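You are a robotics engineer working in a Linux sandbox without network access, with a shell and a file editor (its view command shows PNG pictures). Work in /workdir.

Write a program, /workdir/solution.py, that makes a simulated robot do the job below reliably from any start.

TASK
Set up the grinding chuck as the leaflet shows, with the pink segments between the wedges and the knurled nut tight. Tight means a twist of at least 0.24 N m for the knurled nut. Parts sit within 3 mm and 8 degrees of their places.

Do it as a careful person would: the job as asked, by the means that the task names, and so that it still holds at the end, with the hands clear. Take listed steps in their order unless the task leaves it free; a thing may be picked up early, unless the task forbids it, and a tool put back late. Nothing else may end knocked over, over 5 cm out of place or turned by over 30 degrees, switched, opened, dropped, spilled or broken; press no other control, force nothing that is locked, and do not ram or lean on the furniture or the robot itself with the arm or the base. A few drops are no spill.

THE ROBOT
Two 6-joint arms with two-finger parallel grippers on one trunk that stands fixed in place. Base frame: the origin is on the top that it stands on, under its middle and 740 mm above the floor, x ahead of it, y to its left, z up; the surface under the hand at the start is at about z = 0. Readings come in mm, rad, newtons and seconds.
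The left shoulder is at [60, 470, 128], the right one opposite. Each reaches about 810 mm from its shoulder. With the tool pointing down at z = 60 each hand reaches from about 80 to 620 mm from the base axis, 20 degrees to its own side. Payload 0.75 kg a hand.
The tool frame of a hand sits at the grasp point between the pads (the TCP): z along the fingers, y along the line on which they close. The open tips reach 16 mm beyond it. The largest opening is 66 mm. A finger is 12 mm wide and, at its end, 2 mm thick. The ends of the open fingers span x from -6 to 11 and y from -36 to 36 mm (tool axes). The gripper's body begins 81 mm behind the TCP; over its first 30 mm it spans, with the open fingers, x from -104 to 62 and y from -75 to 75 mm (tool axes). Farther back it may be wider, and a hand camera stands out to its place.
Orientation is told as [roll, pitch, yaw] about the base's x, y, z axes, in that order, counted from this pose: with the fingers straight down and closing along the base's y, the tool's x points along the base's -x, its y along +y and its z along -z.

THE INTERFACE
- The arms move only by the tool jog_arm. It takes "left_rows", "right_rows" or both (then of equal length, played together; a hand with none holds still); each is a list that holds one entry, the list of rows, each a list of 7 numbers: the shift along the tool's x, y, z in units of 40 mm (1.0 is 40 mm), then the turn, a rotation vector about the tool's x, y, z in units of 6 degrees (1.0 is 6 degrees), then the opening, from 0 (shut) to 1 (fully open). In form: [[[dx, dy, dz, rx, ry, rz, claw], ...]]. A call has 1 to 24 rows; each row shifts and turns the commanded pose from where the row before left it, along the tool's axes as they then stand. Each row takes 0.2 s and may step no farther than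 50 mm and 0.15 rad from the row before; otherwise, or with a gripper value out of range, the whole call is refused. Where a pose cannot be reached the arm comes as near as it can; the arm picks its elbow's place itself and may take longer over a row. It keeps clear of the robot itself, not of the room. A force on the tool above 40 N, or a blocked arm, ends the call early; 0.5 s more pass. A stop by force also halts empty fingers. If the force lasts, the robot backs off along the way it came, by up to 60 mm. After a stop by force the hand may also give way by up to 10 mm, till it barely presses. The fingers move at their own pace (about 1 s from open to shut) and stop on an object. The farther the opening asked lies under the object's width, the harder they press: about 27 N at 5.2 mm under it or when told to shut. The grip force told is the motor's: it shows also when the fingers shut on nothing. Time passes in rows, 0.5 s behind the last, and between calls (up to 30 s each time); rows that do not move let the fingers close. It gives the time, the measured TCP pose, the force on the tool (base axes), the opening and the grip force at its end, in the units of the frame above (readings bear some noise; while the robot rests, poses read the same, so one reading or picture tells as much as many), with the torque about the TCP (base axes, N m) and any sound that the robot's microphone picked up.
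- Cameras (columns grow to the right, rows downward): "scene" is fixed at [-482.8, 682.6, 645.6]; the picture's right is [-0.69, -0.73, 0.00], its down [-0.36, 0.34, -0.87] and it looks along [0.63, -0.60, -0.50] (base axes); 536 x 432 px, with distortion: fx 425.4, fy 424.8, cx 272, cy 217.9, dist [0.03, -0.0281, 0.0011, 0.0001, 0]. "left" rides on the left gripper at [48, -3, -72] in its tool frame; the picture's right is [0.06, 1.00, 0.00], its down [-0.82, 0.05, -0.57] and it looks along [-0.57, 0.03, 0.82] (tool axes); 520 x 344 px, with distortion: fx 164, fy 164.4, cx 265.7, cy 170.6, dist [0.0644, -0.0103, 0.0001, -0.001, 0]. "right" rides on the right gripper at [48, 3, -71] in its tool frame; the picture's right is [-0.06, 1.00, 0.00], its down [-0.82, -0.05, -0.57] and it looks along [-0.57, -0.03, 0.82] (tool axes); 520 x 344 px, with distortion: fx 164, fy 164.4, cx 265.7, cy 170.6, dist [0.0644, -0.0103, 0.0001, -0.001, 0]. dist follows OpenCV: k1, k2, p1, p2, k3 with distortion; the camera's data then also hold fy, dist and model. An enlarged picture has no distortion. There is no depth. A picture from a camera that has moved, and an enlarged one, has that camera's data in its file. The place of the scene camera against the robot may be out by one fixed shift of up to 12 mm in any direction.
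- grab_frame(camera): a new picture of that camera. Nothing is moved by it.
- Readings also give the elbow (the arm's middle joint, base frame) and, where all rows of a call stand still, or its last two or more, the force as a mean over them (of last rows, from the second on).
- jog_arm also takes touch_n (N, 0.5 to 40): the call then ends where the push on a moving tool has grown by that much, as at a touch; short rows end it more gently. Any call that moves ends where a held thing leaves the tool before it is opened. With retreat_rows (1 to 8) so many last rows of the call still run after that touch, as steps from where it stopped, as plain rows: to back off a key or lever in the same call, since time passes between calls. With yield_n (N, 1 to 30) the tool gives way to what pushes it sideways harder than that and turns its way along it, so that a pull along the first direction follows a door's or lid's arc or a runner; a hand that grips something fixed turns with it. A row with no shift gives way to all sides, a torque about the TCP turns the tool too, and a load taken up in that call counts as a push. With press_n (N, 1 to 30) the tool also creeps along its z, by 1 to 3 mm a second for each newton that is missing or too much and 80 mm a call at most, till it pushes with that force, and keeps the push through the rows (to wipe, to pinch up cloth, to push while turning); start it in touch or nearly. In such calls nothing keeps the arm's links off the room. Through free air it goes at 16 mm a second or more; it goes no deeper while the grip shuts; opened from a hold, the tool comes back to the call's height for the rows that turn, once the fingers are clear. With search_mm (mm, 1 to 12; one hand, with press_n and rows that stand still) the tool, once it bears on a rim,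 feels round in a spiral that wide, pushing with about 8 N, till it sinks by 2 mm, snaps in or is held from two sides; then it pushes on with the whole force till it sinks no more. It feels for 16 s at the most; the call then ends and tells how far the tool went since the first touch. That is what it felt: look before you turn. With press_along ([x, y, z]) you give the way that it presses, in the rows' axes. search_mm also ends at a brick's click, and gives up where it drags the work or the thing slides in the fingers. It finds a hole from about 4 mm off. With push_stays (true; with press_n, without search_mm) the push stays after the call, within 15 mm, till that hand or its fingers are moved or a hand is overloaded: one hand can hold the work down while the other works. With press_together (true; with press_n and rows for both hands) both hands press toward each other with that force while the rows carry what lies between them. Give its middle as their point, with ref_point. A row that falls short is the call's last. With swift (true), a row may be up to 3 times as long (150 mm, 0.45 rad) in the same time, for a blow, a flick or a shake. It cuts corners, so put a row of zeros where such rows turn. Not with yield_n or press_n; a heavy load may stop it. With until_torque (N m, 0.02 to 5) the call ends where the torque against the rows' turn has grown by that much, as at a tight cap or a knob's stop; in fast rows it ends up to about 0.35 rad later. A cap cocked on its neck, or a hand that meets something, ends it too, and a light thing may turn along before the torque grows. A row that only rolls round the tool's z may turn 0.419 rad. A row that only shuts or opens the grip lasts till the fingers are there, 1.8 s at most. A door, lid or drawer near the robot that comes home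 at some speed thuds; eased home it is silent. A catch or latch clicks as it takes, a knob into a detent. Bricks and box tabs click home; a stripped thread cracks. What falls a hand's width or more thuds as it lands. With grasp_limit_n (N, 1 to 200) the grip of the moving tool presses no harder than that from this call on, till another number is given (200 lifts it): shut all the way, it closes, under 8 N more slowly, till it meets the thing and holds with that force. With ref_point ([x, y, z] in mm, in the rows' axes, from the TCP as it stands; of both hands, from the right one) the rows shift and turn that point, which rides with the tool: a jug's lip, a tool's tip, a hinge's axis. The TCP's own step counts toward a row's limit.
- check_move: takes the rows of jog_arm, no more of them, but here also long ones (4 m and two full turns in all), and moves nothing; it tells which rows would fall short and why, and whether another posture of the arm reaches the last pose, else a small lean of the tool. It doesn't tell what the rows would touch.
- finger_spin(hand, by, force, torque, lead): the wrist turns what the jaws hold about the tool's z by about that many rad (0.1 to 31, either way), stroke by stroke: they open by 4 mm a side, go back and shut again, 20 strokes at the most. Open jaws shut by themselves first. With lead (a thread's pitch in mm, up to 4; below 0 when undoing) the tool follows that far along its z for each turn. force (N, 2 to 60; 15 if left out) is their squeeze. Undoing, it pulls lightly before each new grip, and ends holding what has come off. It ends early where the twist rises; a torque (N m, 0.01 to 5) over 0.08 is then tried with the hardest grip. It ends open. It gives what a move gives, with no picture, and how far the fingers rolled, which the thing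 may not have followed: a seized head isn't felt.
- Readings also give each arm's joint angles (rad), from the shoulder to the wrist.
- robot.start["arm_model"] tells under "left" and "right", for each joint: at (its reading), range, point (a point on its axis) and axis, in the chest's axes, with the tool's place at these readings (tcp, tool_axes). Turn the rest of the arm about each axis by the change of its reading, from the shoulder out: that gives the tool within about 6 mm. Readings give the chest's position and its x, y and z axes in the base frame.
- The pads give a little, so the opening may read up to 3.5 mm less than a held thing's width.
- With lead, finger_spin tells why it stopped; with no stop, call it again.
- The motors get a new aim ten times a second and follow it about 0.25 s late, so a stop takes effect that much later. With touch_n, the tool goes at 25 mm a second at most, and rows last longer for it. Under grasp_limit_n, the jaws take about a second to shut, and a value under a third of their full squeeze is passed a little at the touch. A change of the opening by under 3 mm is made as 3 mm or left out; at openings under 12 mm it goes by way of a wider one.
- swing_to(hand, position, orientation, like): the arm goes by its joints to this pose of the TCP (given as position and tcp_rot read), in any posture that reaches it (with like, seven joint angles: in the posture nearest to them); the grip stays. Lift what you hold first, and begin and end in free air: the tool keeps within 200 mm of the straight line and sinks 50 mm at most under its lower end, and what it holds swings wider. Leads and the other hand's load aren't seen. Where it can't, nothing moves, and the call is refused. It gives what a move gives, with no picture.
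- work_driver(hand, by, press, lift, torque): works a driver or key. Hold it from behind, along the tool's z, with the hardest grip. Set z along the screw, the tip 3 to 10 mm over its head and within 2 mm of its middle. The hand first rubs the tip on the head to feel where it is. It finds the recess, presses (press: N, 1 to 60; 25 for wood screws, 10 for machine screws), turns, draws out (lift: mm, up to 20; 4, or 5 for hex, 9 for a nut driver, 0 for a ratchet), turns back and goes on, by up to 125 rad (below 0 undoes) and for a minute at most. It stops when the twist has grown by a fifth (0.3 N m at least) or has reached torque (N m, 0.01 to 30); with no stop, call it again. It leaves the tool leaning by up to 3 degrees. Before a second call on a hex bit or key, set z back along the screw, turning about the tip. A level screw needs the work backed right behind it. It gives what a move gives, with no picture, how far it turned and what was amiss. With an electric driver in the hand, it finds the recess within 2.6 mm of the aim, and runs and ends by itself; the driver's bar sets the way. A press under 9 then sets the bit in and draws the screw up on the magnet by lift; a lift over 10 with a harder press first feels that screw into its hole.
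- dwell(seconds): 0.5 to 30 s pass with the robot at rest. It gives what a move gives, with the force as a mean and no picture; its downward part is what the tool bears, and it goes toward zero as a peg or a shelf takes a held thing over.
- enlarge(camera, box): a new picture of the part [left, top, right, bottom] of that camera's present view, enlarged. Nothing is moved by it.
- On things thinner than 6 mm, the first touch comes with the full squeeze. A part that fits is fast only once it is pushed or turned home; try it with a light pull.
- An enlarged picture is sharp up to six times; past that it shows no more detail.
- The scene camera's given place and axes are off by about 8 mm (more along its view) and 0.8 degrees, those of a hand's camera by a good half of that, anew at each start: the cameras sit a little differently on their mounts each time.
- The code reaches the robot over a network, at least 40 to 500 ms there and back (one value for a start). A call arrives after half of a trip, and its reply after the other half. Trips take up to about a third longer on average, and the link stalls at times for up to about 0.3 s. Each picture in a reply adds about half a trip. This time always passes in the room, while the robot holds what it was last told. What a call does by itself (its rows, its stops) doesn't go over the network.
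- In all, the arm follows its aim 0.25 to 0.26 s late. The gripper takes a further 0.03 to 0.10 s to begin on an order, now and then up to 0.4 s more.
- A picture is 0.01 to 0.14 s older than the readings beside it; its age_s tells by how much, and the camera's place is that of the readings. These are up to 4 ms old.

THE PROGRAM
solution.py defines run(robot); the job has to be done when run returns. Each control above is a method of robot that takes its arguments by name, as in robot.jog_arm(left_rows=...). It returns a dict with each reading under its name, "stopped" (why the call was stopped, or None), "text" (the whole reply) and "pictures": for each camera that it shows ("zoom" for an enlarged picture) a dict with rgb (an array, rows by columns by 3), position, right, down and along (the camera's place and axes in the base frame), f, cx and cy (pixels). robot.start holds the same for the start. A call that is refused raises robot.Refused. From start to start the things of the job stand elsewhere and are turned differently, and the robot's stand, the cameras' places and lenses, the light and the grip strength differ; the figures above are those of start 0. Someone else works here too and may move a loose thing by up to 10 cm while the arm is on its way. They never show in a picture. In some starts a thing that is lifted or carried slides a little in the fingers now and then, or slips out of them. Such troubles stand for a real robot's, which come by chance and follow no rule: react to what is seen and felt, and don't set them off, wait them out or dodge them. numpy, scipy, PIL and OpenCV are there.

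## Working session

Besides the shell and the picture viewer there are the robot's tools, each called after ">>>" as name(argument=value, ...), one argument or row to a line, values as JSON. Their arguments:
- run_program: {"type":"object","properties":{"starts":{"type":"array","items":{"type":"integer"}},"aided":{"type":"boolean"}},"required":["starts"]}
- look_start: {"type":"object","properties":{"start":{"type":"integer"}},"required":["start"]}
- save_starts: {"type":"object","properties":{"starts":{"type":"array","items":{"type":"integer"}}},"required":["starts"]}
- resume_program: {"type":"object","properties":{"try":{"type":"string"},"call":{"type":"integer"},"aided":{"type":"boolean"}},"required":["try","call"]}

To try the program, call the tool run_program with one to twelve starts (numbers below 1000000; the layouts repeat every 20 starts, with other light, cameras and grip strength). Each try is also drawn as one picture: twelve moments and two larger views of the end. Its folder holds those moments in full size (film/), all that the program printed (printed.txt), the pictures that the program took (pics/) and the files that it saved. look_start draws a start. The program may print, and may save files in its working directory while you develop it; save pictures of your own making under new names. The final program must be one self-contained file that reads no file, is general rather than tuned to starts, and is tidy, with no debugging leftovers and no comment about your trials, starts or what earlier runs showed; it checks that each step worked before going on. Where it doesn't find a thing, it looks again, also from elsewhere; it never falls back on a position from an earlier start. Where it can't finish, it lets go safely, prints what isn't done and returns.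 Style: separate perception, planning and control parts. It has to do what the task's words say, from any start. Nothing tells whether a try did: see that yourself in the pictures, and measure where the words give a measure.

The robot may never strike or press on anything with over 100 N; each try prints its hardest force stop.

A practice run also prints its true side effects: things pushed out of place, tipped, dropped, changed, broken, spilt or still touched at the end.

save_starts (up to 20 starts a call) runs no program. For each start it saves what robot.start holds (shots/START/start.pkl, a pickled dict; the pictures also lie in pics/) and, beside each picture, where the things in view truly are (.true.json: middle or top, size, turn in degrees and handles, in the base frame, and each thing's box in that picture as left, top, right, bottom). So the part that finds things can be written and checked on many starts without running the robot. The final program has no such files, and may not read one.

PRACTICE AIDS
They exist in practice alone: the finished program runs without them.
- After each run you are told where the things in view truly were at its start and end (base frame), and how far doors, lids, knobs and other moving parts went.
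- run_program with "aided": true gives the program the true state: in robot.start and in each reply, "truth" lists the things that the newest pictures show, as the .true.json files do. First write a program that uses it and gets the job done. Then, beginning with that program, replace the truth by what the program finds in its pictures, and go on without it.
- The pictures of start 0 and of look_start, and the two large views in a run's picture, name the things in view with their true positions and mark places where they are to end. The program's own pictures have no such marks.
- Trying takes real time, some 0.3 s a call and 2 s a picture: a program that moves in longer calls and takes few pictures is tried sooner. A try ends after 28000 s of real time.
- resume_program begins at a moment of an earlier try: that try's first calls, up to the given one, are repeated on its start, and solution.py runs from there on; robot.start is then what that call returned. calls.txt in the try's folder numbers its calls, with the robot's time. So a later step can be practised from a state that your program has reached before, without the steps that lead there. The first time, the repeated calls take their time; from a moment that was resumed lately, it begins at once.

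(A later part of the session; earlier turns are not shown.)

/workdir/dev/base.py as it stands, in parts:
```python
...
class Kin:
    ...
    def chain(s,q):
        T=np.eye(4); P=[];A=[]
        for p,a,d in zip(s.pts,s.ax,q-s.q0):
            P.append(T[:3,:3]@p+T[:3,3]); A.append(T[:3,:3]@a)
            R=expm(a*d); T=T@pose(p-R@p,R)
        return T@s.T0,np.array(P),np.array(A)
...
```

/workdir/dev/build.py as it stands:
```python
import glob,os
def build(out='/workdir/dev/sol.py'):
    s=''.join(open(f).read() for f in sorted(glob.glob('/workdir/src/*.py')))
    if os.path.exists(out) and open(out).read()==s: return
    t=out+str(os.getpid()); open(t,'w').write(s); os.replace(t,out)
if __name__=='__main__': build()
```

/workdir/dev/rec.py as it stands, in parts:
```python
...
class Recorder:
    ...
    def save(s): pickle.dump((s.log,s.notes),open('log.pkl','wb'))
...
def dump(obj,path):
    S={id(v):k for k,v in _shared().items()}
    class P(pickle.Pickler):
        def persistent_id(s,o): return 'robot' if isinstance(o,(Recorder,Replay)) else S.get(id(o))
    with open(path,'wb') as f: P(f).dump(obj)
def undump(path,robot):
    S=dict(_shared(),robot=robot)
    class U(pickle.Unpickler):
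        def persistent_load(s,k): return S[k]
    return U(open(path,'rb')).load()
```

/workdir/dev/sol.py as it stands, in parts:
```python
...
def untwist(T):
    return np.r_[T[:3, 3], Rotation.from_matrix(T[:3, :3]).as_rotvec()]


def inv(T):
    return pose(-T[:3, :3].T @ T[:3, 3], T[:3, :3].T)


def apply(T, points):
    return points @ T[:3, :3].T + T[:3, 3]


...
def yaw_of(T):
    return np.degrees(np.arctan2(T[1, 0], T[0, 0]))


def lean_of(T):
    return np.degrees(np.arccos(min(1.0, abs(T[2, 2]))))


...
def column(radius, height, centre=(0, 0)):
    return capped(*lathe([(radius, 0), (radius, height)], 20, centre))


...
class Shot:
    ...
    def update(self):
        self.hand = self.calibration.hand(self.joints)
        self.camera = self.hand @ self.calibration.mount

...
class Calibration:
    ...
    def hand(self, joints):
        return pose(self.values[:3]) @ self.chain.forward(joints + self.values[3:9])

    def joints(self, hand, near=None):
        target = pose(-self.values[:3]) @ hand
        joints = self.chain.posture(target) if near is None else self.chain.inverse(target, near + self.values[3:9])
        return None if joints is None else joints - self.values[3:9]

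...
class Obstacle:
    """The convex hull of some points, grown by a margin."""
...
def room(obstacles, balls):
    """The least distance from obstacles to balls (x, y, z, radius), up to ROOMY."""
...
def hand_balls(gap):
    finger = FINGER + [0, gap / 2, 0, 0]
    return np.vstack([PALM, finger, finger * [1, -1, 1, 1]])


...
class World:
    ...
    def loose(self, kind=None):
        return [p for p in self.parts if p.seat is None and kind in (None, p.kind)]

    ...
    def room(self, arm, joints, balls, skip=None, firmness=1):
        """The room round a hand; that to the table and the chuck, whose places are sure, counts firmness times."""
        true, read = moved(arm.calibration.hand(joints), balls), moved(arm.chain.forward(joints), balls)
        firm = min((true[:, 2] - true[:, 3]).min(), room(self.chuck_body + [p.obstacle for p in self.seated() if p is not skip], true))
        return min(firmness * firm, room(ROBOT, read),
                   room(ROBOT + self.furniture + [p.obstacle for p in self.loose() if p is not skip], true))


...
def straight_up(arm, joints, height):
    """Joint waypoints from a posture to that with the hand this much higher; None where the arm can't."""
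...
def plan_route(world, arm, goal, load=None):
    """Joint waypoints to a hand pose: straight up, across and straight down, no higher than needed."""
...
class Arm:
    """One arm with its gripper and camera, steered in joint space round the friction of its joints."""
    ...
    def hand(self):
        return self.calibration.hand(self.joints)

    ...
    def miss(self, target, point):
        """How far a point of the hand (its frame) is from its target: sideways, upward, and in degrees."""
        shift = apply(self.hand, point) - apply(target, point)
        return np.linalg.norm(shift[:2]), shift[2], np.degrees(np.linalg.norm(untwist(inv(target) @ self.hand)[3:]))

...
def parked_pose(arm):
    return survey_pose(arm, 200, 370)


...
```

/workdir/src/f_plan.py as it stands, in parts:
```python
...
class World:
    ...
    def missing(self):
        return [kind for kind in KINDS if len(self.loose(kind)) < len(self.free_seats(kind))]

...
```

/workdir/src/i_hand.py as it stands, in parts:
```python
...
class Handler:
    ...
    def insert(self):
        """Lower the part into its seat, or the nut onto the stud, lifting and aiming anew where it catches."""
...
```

```bash
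cd /workdir; cat src/i_hand.py; cat dev/rec.py dev/x3.py dev/x4.py
```

```text
# --------------------------------------------------------------------- control: handling parts

TIGHT = 0.24
WRIST_RANGE = 2.85


class Handler:
    """Carries out one transfer. held is the part's pose in the hand's frame while the fingers are shut on it."""

    def __init__(self, lookout, transfer):
        self.lookout, self.world = lookout, lookout.world
        self.arm, self.part, self.kind, self.grasp = transfer.arm, transfer.part, transfer.part.kind, transfer.grasp
        self.start, self.seat, self.held = transfer.start, transfer.seat, None
        self.goal = transfer.goal if self.seat is None else inv(self.world.chuck) @ transfer.goal

    # Seeing

    def close_box(self, T):
        return self.arm.box_round(apply(T, self.kind.solid.corners), 0.07)

    def chuck_box(self):
        return self.arm.box_round(apply(self.world.chuck, CHUCK.corners), 0.03)

    def see_part(self, shot, T):
        """The pose of the part that is to be picked, fitted from one near it."""
        found = fit_loose_part(shot, self.kind, [T], self.world.faces_near(T, self.part))
        if self.part not in self.world.parts or found.score < 0.3:
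            self.world.forget(self.part)
            raise Trouble(f"the {self.kind.name} is not where it was")
        if np.isinf(awkwardness(self.world, self.arm, found.pose @ self.grasp.hand, self.grasp.width + PICK_PLAY - 5, self.part)):
            self.world.forget(self.part)
            self.world.parts.append(Part(self.kind, found.pose))
            raise Trouble(f"there is less room round the {self.kind.name} than it seemed")
        return found.pose

    def see_held(self, shot):
        """Find how the part sits between the fingers, where it may have slid or turned."""
        T, axes = shot.hand @ self.held, np.kron(np.eye(2), self.held[:3, :3])
        prior, blockers = axes.T @ doubt(4, 0.7, 4, 1.5, 6, 2) @ axes, self.world.faces_near(T)
        found = fit([shot], self.kind.solid, T, prior, (20, 10, 5, 2), blockers)
        if found.score < 0.6:
            pad = pose([3, 0, TIP - 5])
            guesses = [shot.hand @ pad @ pose([x, 0, z]) @ pitched(a) @ inv(pad) @ self.held
                       for x, z in ((0, 0), (0, 5), (0, 10), (5, 3), (-5, 3)) for a in (0, -12, 12, -25, 25)]
            found = max(found, best_fit([shot], self.kind.solid, guesses, prior, (20, 10), (5, 2), blockers), key=lambda f: f.score)
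        if found.score < 0.3 or not self.holding():
            raise Trouble(f"the {self.kind.name} is not between the fingers as it should be")
        self.held = inv(shot.hand) @ found.pose

    def holding(self):
        return self.arm.claw == 0 and -5 < self.arm.gap - self.grasp.width < 3

    def aim(self):
        """Look at the held part and its goal; gives the hand pose that puts it there."""
        shot = self.arm.shoot(self.close_box(self.arm.hand @ self.held), *[self.chuck_box()] * (self.seat is not None))
        self.see_held(shot)
        frame = pose() if self.seat is None else self.lookout.see_chuck(shot, apply(shot.hand @ self.held, self.kind.solid.triangles))
        return frame @ self.goal @ inv(self.held)

    def see_released(self, T):
        """Fit the part near a pose in the chuck's frame; gives its pose in that frame, or None if it isn't there."""
        shot = self.arm.shoot(self.close_box(self.world.chuck @ T), self.chuck_box())
        chuck = self.lookout.see_chuck(shot, apply(self.world.chuck @ T, self.kind.solid.triangles))
        blockers, prior = apply(chuck, self.world.assembly().triangles), table_doubt(chuck @ T, 3, 4, 4, 4)
        found = fit([shot], self.kind.solid, chuck @ T, prior, (15, 8, 4, 2), blockers)
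        if found.score < 0.55:
            guesses = [raised(chuck @ T, z) for z in np.arange(4, self.kind.entry + 4, 4)]
            found = max(found, best_fit([shot], self.kind.solid, guesses, prior, (25, 12), (6, 2), blockers), key=lambda f: f.score)
        return inv(chuck) @ found.pose if found.score > 0.33 else None

    # Picking

    def pick(self):
        arm, T = self.arm, self.start
        hand = T @ self.grasp.hand
        arm.grip(self.grasp.width + PICK_PLAY)
        self.lookout.travel(arm, raised(hand, max(45, 100 - hand[2, 3])))
        shot = arm.shoot(self.close_box(T), arm.box_round(column(90, 1, T[:2, 3]).reshape(-1, 3), 0))
        self.lookout.take_in(shot)
        T = self.see_part(shot, T)
        hand = T @ self.grasp.hand
        arm.line(raised(hand, apply(T, self.kind.solid.corners)[:, 2].max() + 12 - apply(hand, UP * TIP)[2]))
        T = self.see_part(arm.shoot(self.close_box(T)), T)
        hand = T @ self.grasp.hand
        arm.settle(raised(hand, arm.miss(hand)[1]), 1.5, 4)
        arm.line(raised(hand, 5), 10)
        arm.line(hand, 10)
        self.world.forget(self.part)
        if not arm.settle(hand, 1.1, 1.2):
            raise Trouble(f"the fingers do not get round the {self.kind.name}")
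        arm.relax()
        arm.grip(0)
        if not self.holding():
            raise Trouble(f"the fingers did not shut on the {self.kind.name}")
        self.held = pose([0, -apply(inv(arm.hand) @ T, self.grasp.contact)[1], 0]) @ inv(arm.hand) @ T
        arm.line(raised(arm.hand, 20), 10)
        self.see_held(arm.shoot(self.close_box(arm.hand @ self.held)))

    # Placing

    def carry(self, height):
        """Bring the part to this height above its goal; gives the hand pose for the goal itself."""
        arm = self.arm
        target = (pose() if self.seat is None else self.world.chuck) @ self.goal @ inv(self.held)
        self.lookout.travel(arm, raised(target, height), apply(self.held, self.kind.solid.points[::4]))
        return self.line_up(height)

    def line_up(self, height):
        bounds = (2.5, 4, 2.5) if self.seat is None else (0.9, 3, 1.0)
        for _ in range(4):
            target = self.aim()
            if np.all(np.abs(self.arm.miss(raised(target, height), self.held[:3, 3])) < bounds):
                return target
            self.arm.settle(raised(target, height), 0.6 * bounds[0], 2, self.held[:3, 3])
        return target

    def lower(self, target, overshoot):
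        """Go straight down in short steps till the part is there or is held up."""
        height = self.arm.miss(target, self.held[:3, 3])[1]
        for goal in np.linspace(height, -overshoot, int((height + overshoot) / 5.5) + 2)[1:]:
            self.arm.line(raised(target, goal), 8, learn=False)
            if self.arm.miss(target, self.held[:3, 3])[1] > goal + 6:
                break

    def let_go(self):
        self.arm.relax()
        self.arm.grip(self.arm.gap + RELEASE_PLAY)
        self.held = None
        self.arm.line(raised(self.arm.hand, 45), 12)

    def stand_on_table(self):
        self.lower(self.carry(12), 1.5)
        self.let_go()
        self.world.parts.append(Part(self.kind, self.goal))

    def insert(self):
        """Lower the part into its seat, or the nut onto the stud, lifting and aiming anew where it catches."""
        hover, rest = self.kind.entry + 9, self.kind.entry * (self.kind is NUT)
        target = self.carry(hover)
        for _ in range(4):
            self.lower(raised(target, rest), 2)
            aside, above, _ = self.arm.miss(self.aim(), self.held[:3, 3])
            if aside < 2 and above < rest + (0.9 if self.kind is NUT else 4):
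                return
            self.arm.line(raised(self.arm.hand, hover - above), 10)
            target = self.line_up(hover)
        raise Trouble(f"the {self.kind.name} does not go into its place")

    def check_seat(self):
        T = self.see_released(self.goal)
        if T is None:
            raise Trouble(f"the {self.kind.name} is not to be seen in its place")
        error = untwist(inv(self.goal) @ T)
        if np.linalg.norm(error[:3]) > 2.4 or np.linalg.norm(error[3:]) > np.radians(6):
            self.world.parts.append(Part(self.kind, self.world.chuck @ T))
            raise Trouble(f"the {self.kind.name} does not sit right")
        self.world.parts.append(Part(self.kind, self.world.chuck @ self.kind.seats[self.seat], self.seat))

    # The nut

    def start_thread(self):
        """Turn the held nut back and then a whole stroke on, till it is seen to sink along the stud."""
        for _ in range(4):
            self.arm.roll(-WRIST_RANGE - self.arm.wrist)
            self.arm.roll(WRIST_RANGE - self.arm.wrist, until_torque=0.15)
            if self.arm.miss(self.aim(), self.held[:3, 3])[1] < NUT.entry - 0.6:
                return
            self.arm.line(raised(self.arm.hand, -2), 8, learn=False)
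        raise Trouble("the nut does not take the thread")

    def regrip(self):
        """Open, turn back, and centre the open fingers on the nut; gives the nut's height above its seat."""
        arm, T = self.arm, inv(self.world.chuck) @ self.arm.hand @ self.held
        arm.grip(self.grasp.width + RELEASE_PLAY)
        arm.roll(-WRIST_RANGE - arm.wrist)
        shot = arm.shoot(self.close_box(self.world.chuck @ T))
        found = fit([shot], NUT.solid, self.world.chuck @ pose(UP * T[2, 3]), doubt(2, 2, 3, 0.5, 0.5, 1), (15, 8, 4, 2))
        if found.score < 0.35:
            raise Trouble("the nut has left the stud")
        centred = hand_down(found.pose[:3, 3] + UP * self.grasp.hand[2, 3], yaw_of(arm.hand) + 180)
        arm.settle(centred, 0.7, 2.0)
        arm.relax()
        self.held = inv(arm.hand) @ found.pose
        return found.pose[2, 3] - self.goal[2, 3]

    def creep(self, steps):
        """Turn on in small steps and give the twist that is read after each."""
        for _ in range(steps):
            if self.arm.roll(0.08):
                raise Trouble("the hand was stopped while it turned the nut")
            yield self.arm.twist

    def tighten(self):
        """Turn slowly till the nut resists well beyond tight; gives the greatest steady twist, less the wrist's friction."""
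        friction = np.mean(list(self.creep(4)))
        self.arm.grip(0)
        readings, best = [], 0.0
        for reading in self.creep(40):
            readings.append(reading - friction)
            best = max(best, np.sum(readings[-3:]) / 3)
            if best > 1.5 * TIGHT:
                break
        return best

    def screw_down(self):
        self.start_thread()
        snug, twist_reached = False, 0.0
        for _ in range(16):
            height = self.regrip()
            if snug and height < 1.5:
                twist_reached = max(twist_reached, self.tighten())
                if twist_reached > 1.25 * TIGHT:
                    break
            else:
                self.arm.grip(0)
                snug = self.arm.roll(WRIST_RANGE - self.arm.wrist, until_torque=0.15) or height < 0
        self.arm.grip(self.grasp.width + RELEASE_PLAY)
        if twist_reached < 1.1 * TIGHT:
            print(f"Not done: the nut took a twist of only {twist_reached:.2f} N m.")

    # The whole transfer

    def carry_out(self):
        self.pick()
        if self.seat is None:
            return self.stand_on_table()
        self.insert()
        if self.kind is NUT:
            self.screw_down()
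        self.let_go()
        self.check_seat()

    def recover(self):
        """After trouble: stand a part that is still held on the table, and get the open hand into free air."""
        arm = self.arm
        if self.held is not None and self.holding():
            arm.line(raised(arm.hand, 25), 10)
            self.seat, self.goal = None, free_spot(self.world, arm.hand @ self.held, None) @ yawed(yaw_of(arm.hand @ self.held))
            self.stand_on_table()
        else:
            arm.grip(max(arm.gap, self.grasp.width + RELEASE_PLAY))
            arm.line(raised(arm.hand, np.clip(120 - arm.hand[2, 3], 15, 70)), 12)
        arm.resync()


# ------------------------------------------------------------------------------------- the job

def install(lookout, kind):
    """Bring all parts of one kind onto the chuck."""
    world, near = lookout.world, lookout.world.chuck
    for _ in range(2 * len(kind.seats) + 8):
        if not world.free_seats(kind):
            return
        if kind in world.missing() or near is not None:
            lookout.search(world.chuck if near is None else near)
        if not world.loose(kind):
            raise Trouble(f"a {kind.name} is nowhere to be seen")
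        handler, near = Handler(lookout, plan_transfer(world, lookout.arms, kind)), None
        try:
            handler.carry_out()
        except Trouble as trouble:
            print(f"Trying again: {trouble}.")
            near = handler.arm.hand
            handler.recover()
    if world.free_seats(kind):
        raise Trouble(f"too many tries with the {kind.name} failed")


def run(robot):
    world = World()
    lookout = Lookout([Arm(robot, side) for side in ("right", "left")], world)
    try:
        lookout.prepare()
        for kind in KINDS:
            install(lookout, kind)
    except (Trouble, robot.Refused) as trouble:
        print(f"Giving up: {trouble}.")
    for kind in KINDS:
        if world.free_seats(kind):
            print(f"Not done: {len(world.free_seats(kind))} x {kind.name}.")
    for arm in lookout.arms:
        arm.follow(plan_route(world, arm, parked_pose(arm)))
"""Recording proxy and replay for development."""
import pickle, cv2, numpy as np, time
def pack(r):
    r=dict(r)
    if r.get('pictures'): r['pictures']={k:dict(p,rgb=cv2.imencode('.webp',p['rgb'],[cv2.IMWRITE_WEBP_QUALITY,101])[1] if LOSSLESS=='webp' else cv2.imencode('.png',p['rgb'],[cv2.IMWRITE_PNG_COMPRESSION,1])[1]) for k,p in r['pictures'].items()}
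    return r
LOSSLESS='png'
def unpack(r):
    r=dict(r)
    if r.get('pictures'): r['pictures']={k:dict(p,rgb=cv2.imdecode(p['rgb'],cv2.IMREAD_COLOR)) for k,p in r['pictures'].items()}
    return r
class Recorder:
    def __init__(s,robot):
        s._r=robot; s.start=robot.start; s.Refused=robot.Refused; s.log=[('start',{},pack(robot.start))]; s.notes=[]; s.truth=robot.start.get('truth'); s.now=0
    def note(s,kind,**d): s.notes.append(dict(d,kind=kind,call=len(s.log)-1))
    def __getattr__(s,name):
        f=getattr(s._r,name)
        def call(**k):
            try: r=f(**k)
            except s.Refused as e: s.log.append((name,k,str(e))); raise
            s.log.append((name,k,pack(r))); s.truth=r.get('truth',s.truth); s.now=r.get('time_s',s.now); s.reply=r; return r
        return call
    def save(s): pickle.dump((s.log,s.notes),open('log.pkl','wb'))
class Diverged(BaseException): pass
class Replay:
    class Refused(Exception): pass
    def __init__(s,path,strict=True):
        s.log,s.old=pickle.load(open(path,'rb')); s.start=unpack(s.log[0][2]); s.i=0; s.notes=[]; s.strict=strict; s.now=0; s.truth=None
    def note(s,kind,**d): s.notes.append(dict(d,kind=kind,call=s.i))
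    def __getattr__(s,name):
        def call(**k):
            s.i+=1
            if s.i>=len(s.log) or s.log[s.i][0]!=name: raise Diverged(f'call {s.i}: {name}')
            r=s.log[s.i][2]
            if isinstance(r,str): raise s.Refused(r)
            s.now=r.get('time_s',s.now); s.reply=r; s.truth=r.get('truth',s.truth)
            return unpack(r)
        return call
def _shared():
    import sol
    d={f'k{i}':k for i,k in enumerate(sol.KINDS)}
    for i,k in enumerate(sol.KINDS):
        d[f's{i}']=k.solid
    return d
def dump(obj,path):
    S={id(v):k for k,v in _shared().items()}
    class P(pickle.Pickler):
        def persistent_id(s,o): return 'robot' if isinstance(o,(Recorder,Replay)) else S.get(id(o))
    with open(path,'wb') as f: P(f).dump(obj)
def undump(path,robot):
    S=dict(_shared(),robot=robot)
    class U(pickle.Unpickler):
        def persistent_load(s,k): return S[k]
    return U(open(path,'rb')).load()
"""First manipulation trial."""
from sol import *
import sol, time
np.set_printoptions(precision=1,suppress=True,linewidth=200)
def wrap(cls,name,after):
    old=getattr(cls,name)
    def f(self,*a,**k):
        out=old(self,*a,**k); after(self,out,*a); return out
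    setattr(cls,name,f)
def run(r,todo=KINDS):
    log=open('trace.txt','w'); P=lambda *a:print(len(r.log)-1,*a,file=log,flush=True); last={}
    oldfit=sol.fit
    def fit(*a,**k): last['f']=oldfit(*a,**k); return last['f']
    sol.fit=fit; D=lambda T:untwist(T)*[1,1,1,57.3,57.3,57.3]
    wrap(Handler,'see_part',lambda h,o,s,T:P(' part',round(last['f'].score,2),D(inv(T)@o),o[:3,3]))
    wrap(Handler,'see_held',lambda h,o,s:P(' held',round(last['f'].score,2),D(h.grasp.hand@h.held),h.arm.gap))
    wrap(Handler,'see_chuck',lambda h,o,s,T:P(' chuck',round(last['f'].score,2),round(last['f'].support),D(inv(h.world.chuck)@o)))
    wrap(Handler,'aim',lambda h,o:P(' aim',D(inv(o@h.held)@h.arm.hand@h.held)))
    wrap(Handler,'lower',lambda h,o,T,x:P(' lower',round(o,1),r.reply[h.arm.side+'_contact_force']))
    arms=[Arm(r,s) for s in('right','left')]; w=World(); L=Lookout(arms,w); L.prepare(); P('parts',len(w.parts))
    for kind in todo:
        for _ in range(len(kind.seats)+3):
            if not w.free_seats(kind): break
            t=plan_transfer(w,arms,kind); P(kind.name,t.arm.side,t.seat,round(t.cost),round(lean_of(t.grasp.hand)),t.start[:2,3])
            for a in arms:
                if a is not t.arm and apart(a.hand,parked_pose(a))>30: a.follow(plan_route(w,a,parked_pose(a)))
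            h=Handler(L,t)
            try: h.pick(); h.place(); P(' check',round(h.check[0],2),h.check[1]*[1,1,1,57.3,57.3,57.3])
            except Trouble as e: P('TROUBLE',e); print(e); return
    for a in arms: a.follow(plan_route(w,a,parked_pose(a)))
from sol import *
import sol, rec
np.set_printoptions(precision=2,suppress=True,linewidth=200)
def run(r):
    h=rec.undump('/workdir/dev/nut56.pkl',r); a=h.arm; w=h.world; D=lambda T:untwist(T)*[1,1,1,57.3,57.3,57.3]
    def roll(to,step=0.35,**o):
        ang=to-a.command[5]; n=int(abs(ang)/step)+1
        rep=a.read(r.jog_arm(right_rows=[[[0,0,0,0,0,np.degrees(ang/n)/6,a.claw]]*n],**o)); a.command=a.command.copy(); a.command[5]=to
        print(' roll',round(to,2),round(a.joints[5],3),rep['stopped'],rep['right_moment'],rep['right_contact_force'],a.gap,(inv(w.chuck)@a.hand)[:3,3],[t['centre'] for t in rep.get('truth') or [] if 'nut' in t['name']],rep.get('sound',''))
        return rep
    def look():
        T=w.chuck@pose([0,0,64]); s=a.shoot(h.close_box(T)); f=fit([s],NUT.solid,T,doubt(2,2,5,3,3,1),(25,12,6,3,2)); print('  nut',round(f.score,2),D(inv(w.chuck)@f.pose),[t['centre'] for t in r.truth if 'nut' in t['name']])
    P=print; import builtins; builtins.print=lambda *x,**k:None
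    roll(2.9)
    for i in range(8):
        a.grip(42,1); roll(-2.9); a.grip(0,1); rep=roll(2.9,until_torque=0.15)
        if rep['stopped']: break
    Y=lambda rep:[t['yaw'] for t in rep['truth'] if 'nut' in t['name']][0]
    P('stop',a.joints[5],Y(rep)); a.command=a.joints.copy(); a.grip(42,1); roll(-1.0); a.grip(0,1); roll(-2.8,.1)
    for k in range(36):
        rep=a.read(r.jog_arm(right_rows=[[[0,0,0,0,0,np.degrees(.08)/6,0]]])); a.command[5]+=.08
        P(round(a.command[5]-a.joints[5],3),rep['right_moment'][2],Y(rep),round(a.gap,1),end='; ')
    for tq,step in((.3,.05),(.35,.05),(.4,.05),(.4,.15),(.5,.2)):
        a.grip(42,1); roll(-2.0); a.grip(0,1); q=a.joints[5]
        rep=a.read(r.jog_arm(right_rows=[[[0,0,0,0,0,np.degrees(step)/6,0]]*20],until_torque=tq)); a.command[5]=a.joints[5]
        P('\n',tq,step,round(a.joints[5]-q,2),rep['stopped'] and 'STOP',rep['right_moment'],rep['right_contact_force'],Y(rep),end='')
    a.grip(42,1); roll(-1.0)
    rep=a.read(r.finger_spin(hand='right',by=2.0,force=60,torque=0.4,lead=1.5)); P('\n',rep['text'].split('chest axes')[1][50:],rep['right_moment'],Y(rep),a.joints[5],rep['right_grasp_force'])
    a.command=a.joints.copy(); a.grip(45,1); a.line(raised(a.hand,60))
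```

```bash
cd /workdir; cat > dev/tr.py <<'E'
"""Trace harness: runs sol.run with its methods wrapped."""
import sol, rec, time, traceback, os
from sol import *
np.set_printoptions(precision=1,suppress=True,linewidth=220)
D=lambda T:untwist(T)*[1,1,1,57.3,57.3,57.3]
def instrument(r,path='trace.txt',dump=True):
    log=open(path,'w'); last={}
    num=lambda:(len(r.log)-1 if isinstance(r,rec.Recorder) else r.i)+getattr(r,'__dict__').get('offset',0)
    P=lambda *a:print(num(),*a,file=log,flush=True)
    def wrap(cls,name,after=None,before=None):
        old=getattr(cls,name)
        def f(self,*a,**k):
            if before: before(self,*a)
            try: out=old(self,*a,**k)
            except Trouble as e:
                if not getattr(e,'told',0): e.told=1; P('TROUBLE in',name,':',e,'score',round(last['f'].score,2) if 'f' in last else '')
                raise
            if after: after(self,out,*a)
            return out
        setattr(cls,name,f)
    oldfit=sol.fit
    def fit(*a,**k): last['f']=oldfit(*a,**k); return last['f']
    sol.fit=fit
    for n in('best_fit','fit_loose_part'):
        def mk(old):
            def g(*a,**k): last['f']=old(*a,**k); return last['f']
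            return g
        setattr(sol,n,mk(getattr(sol,n)))
    S=lambda:round(last['f'].score,2)
    inv_=lambda w:' '.join(f'{p.kind.name.split()[1][:3]}({p.middle[0]:.0f},{p.middle[1]:.0f})' for p in w.loose())
    def begin(h):
        P('==',h.kind.name,h.arm.side,'seat',h.seat,'tilt',round(lean_of(h.grasp.hand)),'width',h.grasp.width,'from',h.start[:3,3],'lean',round(lean_of(h.start)),'t',round(r.now))
        if dump: rec.dump(h,f'state_{num()}.pkl')
    wrap(Handler,'carry_out',before=begin)
    wrap(Handler,'see_part',lambda h,o,s,T:P(' part',S(),D(inv(T)@o)))
    wrap(Handler,'see_held',lambda h,o,s:P(' held',S(),D(h.grasp.hand@h.held),h.arm.gap))
    wrap(Lookout,'see_chuck',lambda l,o,s,T:last.update(c=(S(),D(inv(l.world.chuck)@o))))
    wrap(Handler,'aim',lambda h,o:P(' aim',D(inv(o@h.held)@h.arm.hand@h.held),'chuck',*last.get('c',())))
    wrap(Handler,'lower',lambda h,o,T,x:P(' lower',round(h.arm.miss(T,h.held[:3,3])[1],1),r.reply[h.arm.side+'_contact_force']))
    wrap(Handler,'see_released',lambda h,o,T:P(' released',S(),None if o is None else D(inv(T)@o)))
    wrap(Handler,'regrip',lambda h,o:P(' regrip',S(),round(o,2)))
    wrap(Handler,'tighten',lambda h,o:P(' tighten',round(o,3)))
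    wrap(Handler,'recover',before=lambda h:P(' recover',h.arm.gap,h.held is not None))
    for n in('pick','insert','check_seat','start_thread','stand_on_table','let_go','screw_down','carry'): wrap(Handler,n)
    wrap(Arm,'settle',lambda a,o,T,*x:o or P(' unsettled',np.array(a.miss(T))))
    wrap(Arm,'jog',lambda a,o,rows:o and P(' STOP',o,r.reply[a.side+'_contact_force']))
    wrap(Lookout,'prepare',lambda l,o:P('chuck',D(l.world.chuck),'leaflet',D(l.world.leaflet),len(l.world.parts),inv_(l.world)))
    def bef(l,s): last['inv']=inv_(l.world)
    def aft(l,o,s):
        a,b=set(last['inv'].split()),set(inv_(l.world).split())
        if a!=b: P(' take_in','-',*(a-b),'+',*(b-a))
    wrap(Lookout,'take_in',aft,bef)
    wrap(Lookout,'search',before=lambda l,n:l.world.missing() and P(' search',[k.name for k in l.world.missing()]))
    wrap(Lookout,'travel')
    return P
def run(robot,job=None):
    r=rec.Recorder(robot); P=instrument(r); t=time.process_time()
    try: (job or sol.run)(r)
    except Exception: print(traceback.format_exc()[-1500:]); P(traceback.format_exc())
    finally: P('end t',round(r.now),'cpu',round(time.process_time()-t)); r.save()
E
cat > solution.py <<'E'
import sys; sys.path.insert(0,'/workdir/dev')
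import tr
def run(robot): tr.run(robot)
E
python3 dev/build.py; cd dev; timeout 100 python3 -c "
import tr, pickle, sol, numpy as np
s=pickle.load(open('/workdir/shots/0/start.pkl','rb'))
class R: start=s
for side in ('left','right'):
    a=sol.Arm(R,side); print(a.chain.mirror,a.chain.limits, a.chain.axes.round(2))
"; du -sh ../runs; df -h . | tail -1; ls ../runs
```

```text
-1.0 [[-3.1  3.1]
 [-1.8  1.2]
 [ 0.   3.1]
 [-3.1  3.1]
 [-1.8  2.2]
 [-3.1  3.1]] [[ 0.   0.  -1. ]
 [-0.   1.   0. ]
 [-0.   1.   0. ]
 [-1.  -0.  -0.1]
 [-0.   1.   0. ]
 [ 0.  -0.   1. ]]
1.0 [[-3.1  3.1]
 [-1.8  1.2]
 [ 0.   3.1]
 [-3.1  3.1]
 [-1.8  2.2]
 [-3.1  3.1]] [[ 0.   0.   1. ]
 [-0.   1.   0. ]
 [-0.   1.   0. ]
 [ 0.9  0.   0.3]
 [-0.   1.  -0. ]
 [-0.  -0.  -1. ]]
1.1G	../runs
/dev/vda        252G  2.7G   79G   4% /
002_start0
003_start0
004_start0
004_start3
005_start0
006_start0
006_start3
007_start0
008_start0
009_start1
009_start3
010_start22
010_start25
010_start26
010_start27
010_start29
010_start30
010_start34
010_start35
010_start37
010_start38
011_start40
011_start42
011_start44
011_start48
011_start51
011_start57
012_start56
013_start56
014_start56
015_start56
016_start56
```

```bash
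cd /workdir/dev; cat > v1.py <<'E'
import rec, sol
from sol import *
np.set_printoptions(precision=2,suppress=True,linewidth=200)
h=rec.undump('nut56.pkl',None); a=h.arm; w=h.world
print(a.hand[:3,3],a.joints)
for z in (150,200,220,250,280,300):
    p=straight_up(a,a.joints,z-a.hand[2,3]); print(z,p and p[-1])
w.chuck_body=[Obstacle(apply(w.chuck, column(78, 23)))]
try: print(np.array(plan_route(w,a,parked_pose(a))))
except Exception as e: print(repr(e))
E
timeout 100 python3 v1.py; grep -n "left\|right" ../runs/012_start56/trace.txt | head -20
```

```text
[166.95  -1.11  87.99] [1.36 0.49 1.35 0.   1.29 0.34]
150 [1.36 0.45 1.2  0.   1.48 0.34]
200 [1.36 0.45 1.03 0.   1.65 0.34]
220 [1.36 0.46 0.95 0.   1.72 0.34]
250 [1.36 0.49 0.79 0.   1.84 0.34]
280 [1.36 0.57 0.55 0.   2.01 0.34]
300 None
AttributeError("'Chain' object has no attribute 'mirror'")
2:80 steel wedge right 2 0 0 [  73.4 -206.1]
18:113 steel wedge right 3 3 0 [ 185.6 -135. ]
31:142 steel wedge right 1 2 0 [ 187.8 -201.7]
47:174 steel wedge right 4 1 0 [  21.  -192.2]
63:208 steel wedge right 0 0 0 [  85.9 -268.9]
85:263 steel wedge right 5 0 0 [ 119.7 -198.4]
101:300 pink segment left 3 0 0 [198.3 196. ]
117:335 pink segment left 2 2 0 [141.4 234.4]
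136:376 pink segment left 1 2 0 [ 67.3 310.3]
152:412 pink segment left 4 3 0 [ 15.  225.1]
168:446 pink segment left 5 1 0 [138.8 150.6]
184:485 pink segment left 0 0 0 [  0.2 159. ]
203:532 star clamp left 0 0 0 [252.8 365. ]
219:573 thick washer right 0 0 0 [ 194.  -322.3]
235:607 knurled nut right 0 0 0 [ 180.  -270.2]
```

```bash
cd /workdir/dev; cat > v1.py <<'E'
import rec, sol
from sol import *
np.set_printoptions(precision=2,suppress=True,linewidth=200)
h=rec.undump('nut56.pkl',None); a=h.arm; w=h.world
w.chuck_body=[Obstacle(apply(w.chuck, column(78, 23)))]
print(w.leaflet[:3,3],yaw_of(w.leaflet))
for a in h.lookout.arms:
    a.chain.mirror=-a.sign
    print(a.side,a.hand[:3,3],w.room(a,a.calibration.joints(parked_pose(a)),hand_balls(66)))
    try: print(np.array(plan_route(w,a,parked_pose(a))))
    except Exception as e: print(repr(e))
E
timeout 100 python3 v1.py; tail -12 ../runs/012_start56/printed.txt | cut -c1-200; cat lay.py | head -30
```

```text
[296.28 -77.58   0.17] 1.3210714867732922
right [166.95  -1.11  87.99] 10.0
[[ 1.36  0.47  1.3   0.    1.36  0.34]
 [ 1.36  0.45  1.24  0.    1.43  0.34]
 [ 1.36  0.44  1.18  0.    1.5   0.34]
 [ 1.36  0.44  1.11  0.    1.58  0.34]
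 [ 1.36  0.45  1.02  0.    1.66  0.34]
 [ 1.36  0.46  0.92  0.    1.75  0.34]
 [ 1.36  0.49  0.79  0.    1.84  0.34]
 [ 0.64 -0.61  2.04 -0.    1.7  -0.92]
 [ 0.64 -0.61  2.04 -0.    1.7  -0.92]]
left [201.61 369.72 251.01] 10.0
[[ 0.6  -0.61  2.04  0.01  1.76 -1.01]
 [ 0.61 -0.61  2.04  0.01  1.76 -1.01]
 [ 0.61 -0.61  2.04  0.01  1.76 -1.01]]
  File "<frozen runpy>", line 88, in _run_code
  File "solution.py", line 5, in run
    try: x3.run(r)
         ~~~~~~^^^
  File "/workdir/dev/x3.py", line 30, in run
    for a in arms: a.follow(plan_route(w,a,parked_pose(a)))
                            ~~~~~~~~~~^^^^^^^^^^^^^^^^^^^^
  File "/workdir/dev/sol.py", line 1028, in plan_route
    raise Trouble(f"there is no free way for the {arm.side} arm")
sol.Trouble: there is no free way for the right arm
import json,glob,numpy as np,pickle
def truth(s):
    T={}
    for f in sorted(glob.glob(f'/workdir/shots/{s%20}/pics/*.true.json')):
        for t in json.load(open(f))['things']: T[(t['name'],tuple(t['centre']))]=t
    return list(T.values())
if __name__=='__main__':
    for s in range(20):
        T=truth(s); out=[]
        for t in T:
            c=np.array(t['centre'][:2])
            if 'chuck' in t['name'] or 'leaf' in t['name']: out.append(f"{t['name'][:5]} {t['centre'][:2]} {t['yaw']}")
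            d=min(np.hypot(*(c-[60,470])),np.hypot(*(c-[60,-470])))
            if d<175 or np.hypot(*c)<115: out.append(f"{t['name'].split()[-1]}{tuple(int(x) for x in c)} yaw{t['yaw']:.0f} d{min(d,np.hypot(*c)):.0f}")
        print(s,len(T),'; '.join(out))
    print(sorted({t['name'] for s in range(20) for t in truth(s)}))
    print([ [int(t['yaw']) for t in truth(s) if 'wedge' in t['name'] or 'segm' in t['name']] for s in range(6)])
```

>>> run_program(
  starts=[61,64,68,60],
  aided=true,
)

```text
start 61: the program ran to its end; ended at 639 s after 369 calls; force stops 0; side effects: none; picture: runs/017_start61/film.png
truly, at the start (base frame, mm): steel wedge middle [25.0, -90.0, 11.0], turned 26.0 degrees; grinding segment middle [160.0, 134.0, 32.0], turned 19.0 degrees; steel wedge middle [187.0, -215.0, 11.0], turned -12.0 degrees; grinding segment middle [45.0, 116.0, 32.0], turned 2.0 degrees; steel wedge middle [45.0, -332.0, 11.0], turned 36.0 degrees; grinding segment middle [33.0, 320.0, 32.0], turned -68.0 degrees; steel wedge middle [192.0, -164.0, 11.0], turned 142.0 degrees; grinding segment middle [105.0, 179.0, 32.0], turned -23.0 degrees; steel wedge middle [196.0, -271.0, 11.0], turned 13.0 degrees; grinding segment middle [43.0, 262.0, 32.0], turned 115.0 degrees; steel wedge middle [204.0, -338.0, 11.0], turned 19.0 degrees; grinding segment middle [110.0, 344.0, 32.0], turned -117.0 degrees; star clamp middle [247.0, 347.0, 8.0], turned -14.0 degrees; thick washer middle [256.0, -141.0, 4.0], turned 59.0 degrees; knurled nut middle [292.0, -280.0, 8.0], turned -110.0 degrees
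truly, at the end (base frame, mm): steel wedge middle [216.0, 30.0, 25.0], turned 30.0 degrees; grinding segment middle [160.0, 134.0, 32.0], turned 19.0 degrees; steel wedge middle [165.0, 60.0, 25.0], turned 90.0 degrees; grinding segment middle [45.0, 116.0, 32.0], turned 2.0 degrees; steel wedge middle [45.0, -332.0, 11.0], turned 36.0 degrees; grinding segment middle [33.0, 320.0, 32.0], turned -68.0 degrees; steel wedge middle [114.0, 30.0, 25.0], turned 150.0 degrees; grinding segment middle [105.0, 179.0, 32.0], turned -23.0 degrees; steel wedge middle [165.0, -60.0, 25.0], turned -90.0 degrees; grinding segment middle [43.0, 262.0, 32.0], turned 115.0 degrees; steel wedge middle [114.0, -30.0, 25.0], turned -150.0 degrees; grinding segment middle [110.0, 344.0, 32.0], turned -117.0 degrees; star clamp middle [247.0, 347.0, 8.0], turned -14.0 degrees; thick washer middle [256.0, -141.0, 4.0], turned 59.0 degrees; knurled nut middle [292.0, -280.0, 8.0], turned -110.0 degrees; chuck body middle [165.0, 0.0, 34.0], turned -90.0 degrees
Trying again: the fingers do not get round the steel wedge.
Giving up: there is no free way for the right arm.
Not done: 1 x steel wedge.
Not done: 6 x pink segment.
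Not done: 1 x star clamp.
Not done: 1 x thick washer.
Not done: 1 x knurled nut.
Traceback (most recent call last):
  File "/workdir/dev/tr.py", line 58, in run
    try: (job or sol.run)(r)
         ~~~~~~~~~~~~~~~~^^^
  File "/workdir/dev/sol.py", line 1656, in run
    arm.follow(plan_route(world, arm, parked_pose(arm)))
               ~~~~~~~~~~^^^^^^^^^^^^^^^^^^^^^^^^^^^^^^
  File "/workdir/dev/sol.py", line 1040, in plan_route
    raise Trouble(f"there is no free way for the {arm.side} arm")
sol.Trouble: there is no free way for the right arm

start 64: the program ran to its end; ended at 807 s after 541 calls; force stops 0; side effects: none; picture: runs/017_start64/film.png
truly, at the start (base frame, mm): steel wedge middle [165.0, -214.0, 11.0], turned 0.0 degrees; grinding segment middle [41.0, 147.0, 32.0], turned 115.0 degrees; steel wedge middle [63.0, -181.0, 11.0], turned -2.0 degrees; grinding segment middle [11.0, 257.0, 32.0], turned -3.0 degrees; steel wedge middle [-1.0, -192.0, 11.0], turned 35.0 degrees; grinding segment middle [67.0, 331.0, 10.0], turned 135.0 degrees; steel wedge middle [226.0, -190.0, 11.0], turned -21.0 degrees; grinding segment middle [164.0, 219.0, 32.0], turned -26.0 degrees; steel wedge middle [124.0, -231.0, 11.0], turned -20.0 degrees; steel wedge middle [31.0, -291.0, 11.0], turned -129.0 degrees; grinding segment middle [138.0, 305.0, 32.0], turned -9.0 degrees; star clamp middle [245.0, 376.0, 8.0], turned -103.0 degrees; thick washer middle [133.0, 143.0, 4.0], turned 27.0 degrees; knurled nut middle [226.0, -276.0, 8.0], turned -2.0 degrees; leaflet middle [363.0, -74.0, 133.0], turned -90.0 degrees; chuck body middle [165.0, 0.0, 34.0], turned -90.0 degrees
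truly, at the end (base frame, mm): steel wedge middle [217.0, -30.0, 25.0], turned -31.0 degrees; grinding segment middle [105.0, 1.0, 46.0], turned 180.0 degrees; steel wedge middle [113.0, -29.0, 25.0], turned -150.0 degrees; grinding segment middle [136.0, 52.0, 46.0], turned 120.0 degrees; steel wedge middle [165.0, 60.0, 25.0], turned 90.0 degrees; grinding segment middle [102.0, 261.0, 32.0], turned 0.0 degrees; steel wedge middle [165.0, -60.0, 25.0], turned -90.0 degrees; grinding segment middle [194.0, -52.0, 46.0], turned -60.0 degrees; steel wedge middle [217.0, 30.0, 25.0], turned 30.0 degrees; grinding segment middle [135.0, -52.0, 46.0], turned -120.0 degrees; steel wedge middle [113.0, 30.0, 25.0], turned 150.0 degrees; grinding segment middle [195.0, 51.0, 46.0], turned 60.0 degrees; star clamp middle [245.0, 376.0, 8.0], turned -103.0 degrees; thick washer middle [133.0, 143.0, 4.0], turned 27.0 degrees; knurled nut middle [226.0, -276.0, 8.0], turned -2.0 degrees; chuck body middle [165.0, 0.0, 34.0], turned -90.0 degrees
Trying again: the right arm stopped: stopped in row 5 (right hand): the held thing left the tool; the commanded pose is now the measured one.
Trying again: the right arm stopped: stopped in row 5 (right hand): the held thing left the tool; the commanded pose is now the measured one.
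Trying again: the right arm stopped: stopped in row 5 (right hand): the held thing left the tool; the commanded pose is now the measured one.
Giving up: row 4 steps farther than a row can; nothing moved.
Not done: 1 x pink segment.
Not done: 1 x star clamp.
Not done: 1 x thick washer.
Not done: 1 x knurled nut.

start 68: the program ran to its end; ended at 523 s after 327 calls; force stops 0; side effects: none; picture: runs/017_start68/film.png
truly, at the start (base frame, mm): steel wedge middle [38.0, -181.0, 11.0], turned 157.0 degrees; grinding segment middle [-10.0, 97.0, 32.0], turned -165.0 degrees; steel wedge middle [71.0, -249.0, 11.0], turned -9.0 degrees; grinding segment middle [146.0, 113.0, 32.0], turned -4.0 degrees; steel wedge middle [190.0, -350.0, 11.0], turned -17.0 degrees; grinding segment middle [36.0, 171.0, 32.0], turned 21.0 degrees; steel wedge middle [95.0, -178.0, 11.0], turned -15.0 degrees; grinding segment middle [64.0, 95.0, 32.0], turned -36.0 degrees; steel wedge middle [236.0, -180.0, 11.0], turned -14.0 degrees; grinding segment middle [191.0, 85.0, 32.0], turned 7.0 degrees; steel wedge middle [65.0, -315.0, 11.0], turned 26.0 degrees; grinding segment middle [136.0, 233.0, 32.0], turned 0.0 degrees; star clamp middle [228.0, 302.0, 8.0], turned -95.0 degrees; thick washer middle [130.0, -338.0, 4.0], turned -64.0 degrees; knurled nut middle [185.0, -247.0, 8.0], turned -73.0 degrees; leaflet middle [372.0, -67.0, 133.0], turned -88.0 degrees
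truly, at the end (base frame, mm): steel wedge middle [113.0, -20.0, 25.0], turned 150.0 degrees; grinding segment middle [-10.0, 97.0, 32.0], turned -165.0 degrees; steel wedge middle [165.0, 10.0, 25.0], turned 90.0 degrees; grinding segment middle [146.0, 113.0, 32.0], turned -4.0 degrees; steel wedge middle [165.0, -110.0, 25.0], turned -90.0 degrees; grinding segment middle [36.0, 171.0, 32.0], turned 21.0 degrees; steel wedge middle [113.0, -80.0, 25.0], turned -150.0 degrees; grinding segment middle [64.0, 95.0, 32.0], turned -36.0 degrees; steel wedge middle [208.0, -163.0, 10.0], turned 170.0 degrees; grinding segment middle [191.0, 85.0, 32.0], turned 7.0 degrees; steel wedge middle [216.0, -20.0, 25.0], turned 30.0 degrees; grinding segment middle [136.0, 233.0, 32.0], turned 0.0 degrees; star clamp middle [228.0, 302.0, 8.0], turned -95.0 degrees; thick washer middle [130.0, -338.0, 4.0], turned -64.0 degrees; knurled nut middle [185.0, -247.0, 8.0], turned -73.0 degrees; leaflet middle [372.0, -67.0, 133.0], turned -88.0 degrees
Trying again: the steel wedge is not where it was.
Trying again: the steel wedge does not sit right.
Trying again: the right arm stopped: stopped in row 7 (right hand): the held thing left the tool; the commanded pose is now the measured one.
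Giving up: there is no room to grasp the steel wedge.
Not done: 1 x steel wedge.
Not done: 6 x pink segment.
Not done: 1 x star clamp.
Not done: 1 x thick washer.
Not done: 1 x knurled nut.

start 60: the program ran to its end; ended at 119 s after 81 calls; force stops 0; side effects: none; picture: runs/017_start60/film.png
truly, at the start (base frame, mm): steel wedge middle [3.0, -108.0, 11.0], turned 8.0 degrees; grinding segment middle [169.0, 212.0, 32.0], turned -5.0 degrees; steel wedge middle [0.0, -244.0, 11.0], turned 33.0 degrees; grinding segment middle [171.0, 145.0, 32.0], turned 30.0 degrees; steel wedge middle [62.0, -207.0, 11.0], turned 2.0 degrees; grinding segment middle [13.0, 334.0, 32.0], turned -24.0 degrees; steel wedge middle [138.0, -119.0, 11.0], turned -20.0 degrees; grinding segment middle [75.0, 155.0, 32.0], turned 63.0 degrees; steel wedge middle [12.0, -163.0, 11.0], turned 6.0 degrees; grinding segment middle [6.0, 172.0, 32.0], turned -8.0 degrees; steel wedge middle [52.0, -283.0, 11.0], turned -43.0 degrees; grinding segment middle [75.0, 259.0, 32.0], turned 155.0 degrees; star clamp middle [279.0, 314.0, 8.0], turned -19.0 degrees; thick washer middle [210.0, -120.0, 4.0], turned 77.0 degrees; knurled nut middle [201.0, -247.0, 8.0], turned -117.0 degrees; leaflet middle [375.0, -31.0, 133.0], turned -92.0 degrees
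truly, at the end (base frame, mm): steel wedge middle [3.0, -108.0, 11.0], turned 8.0 degrees; grinding segment middle [169.0, 212.0, 32.0], turned -5.0 degrees; steel wedge middle [0.0, -244.0, 11.0], turned 33.0 degrees; grinding segment middle [171.0, 145.0, 32.0], turned 30.0 degrees; steel wedge middle [62.0, -207.0, 11.0], turned 2.0 degrees; grinding segment middle [13.0, 334.0, 32.0], turned -24.0 degrees; steel wedge middle [138.0, -119.0, 11.0], turned -20.0 degrees; grinding segment middle [75.0, 155.0, 32.0], turned 63.0 degrees; steel wedge middle [12.0, -163.0, 11.0], turned 6.0 degrees; grinding segment middle [6.0, 172.0, 32.0], turned -8.0 degrees; steel wedge middle [52.0, -283.0, 11.0], turned -43.0 degrees; grinding segment middle [75.0, 259.0, 32.0], turned 155.0 degrees; star clamp middle [279.0, 314.0, 8.0], turned -19.0 degrees; thick washer middle [210.0, -120.0, 4.0], turned 77.0 degrees; knurled nut middle [201.0, -247.0, 8.0], turned -117.0 degrees; leaflet middle [375.0, -31.0, 133.0], turned -92.0 degrees
Giving up: row 4 steps farther than a row can; nothing moved.
Not done: 6 x steel wedge.
Not done: 6 x pink segment.
Not done: 1 x star clamp.
Not done: 1 x thick washer.
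Not done: 1 x knurled nut.
Traceback (most recent call last):
  File "/workdir/dev/tr.py", line 58, in run
    try: (job or sol.run)(r)
         ~~~~~~~~~~~~~~~~^^^
  File "/workdir/dev/sol.py", line 1656, in run
    arm.follow(plan_route(world, arm, parked_pose(arm)))
    ~~~~~~~~~~^^^^^^^^^^^^^^^^^^^^^^^^^^^^^^^^^^^^^^^^^^
  File "/workdir/dev/sol.py", line 1158, in follow
    self.play(commands, pace, rest=1)
    ~~~~~~~~~^^^^^^^^^^^^^^^^^^^^^^^^
  File "/workdir/dev/sol.py", line 1126, in play
    stopped = self.jog(rows[first:first + 24])
  File "/workdir/dev/tr.py", line 14, in f
    try: out=old(self,*a,**k)
             ~~~^^^^^^^^^^^^^
  File "/workdir/dev/sol.py", line 1132, in jog
    stopped = self.read(self.robot.jog_arm(**{self.side + "_rows": [rows]}, **options))["stopped"]
                        ~~~~~~~~~~~~~~~~~~^^^^^^^^^^^^^^^^^^^^^^^^^^^^^^^^^^^^^^^^^^^^
  File "/workdir/dev/rec.py", line 19, in call
    try: r=f(**k)
           ~^^^^^
Refused: row 1 steps farther than a row can; nothing moved
```

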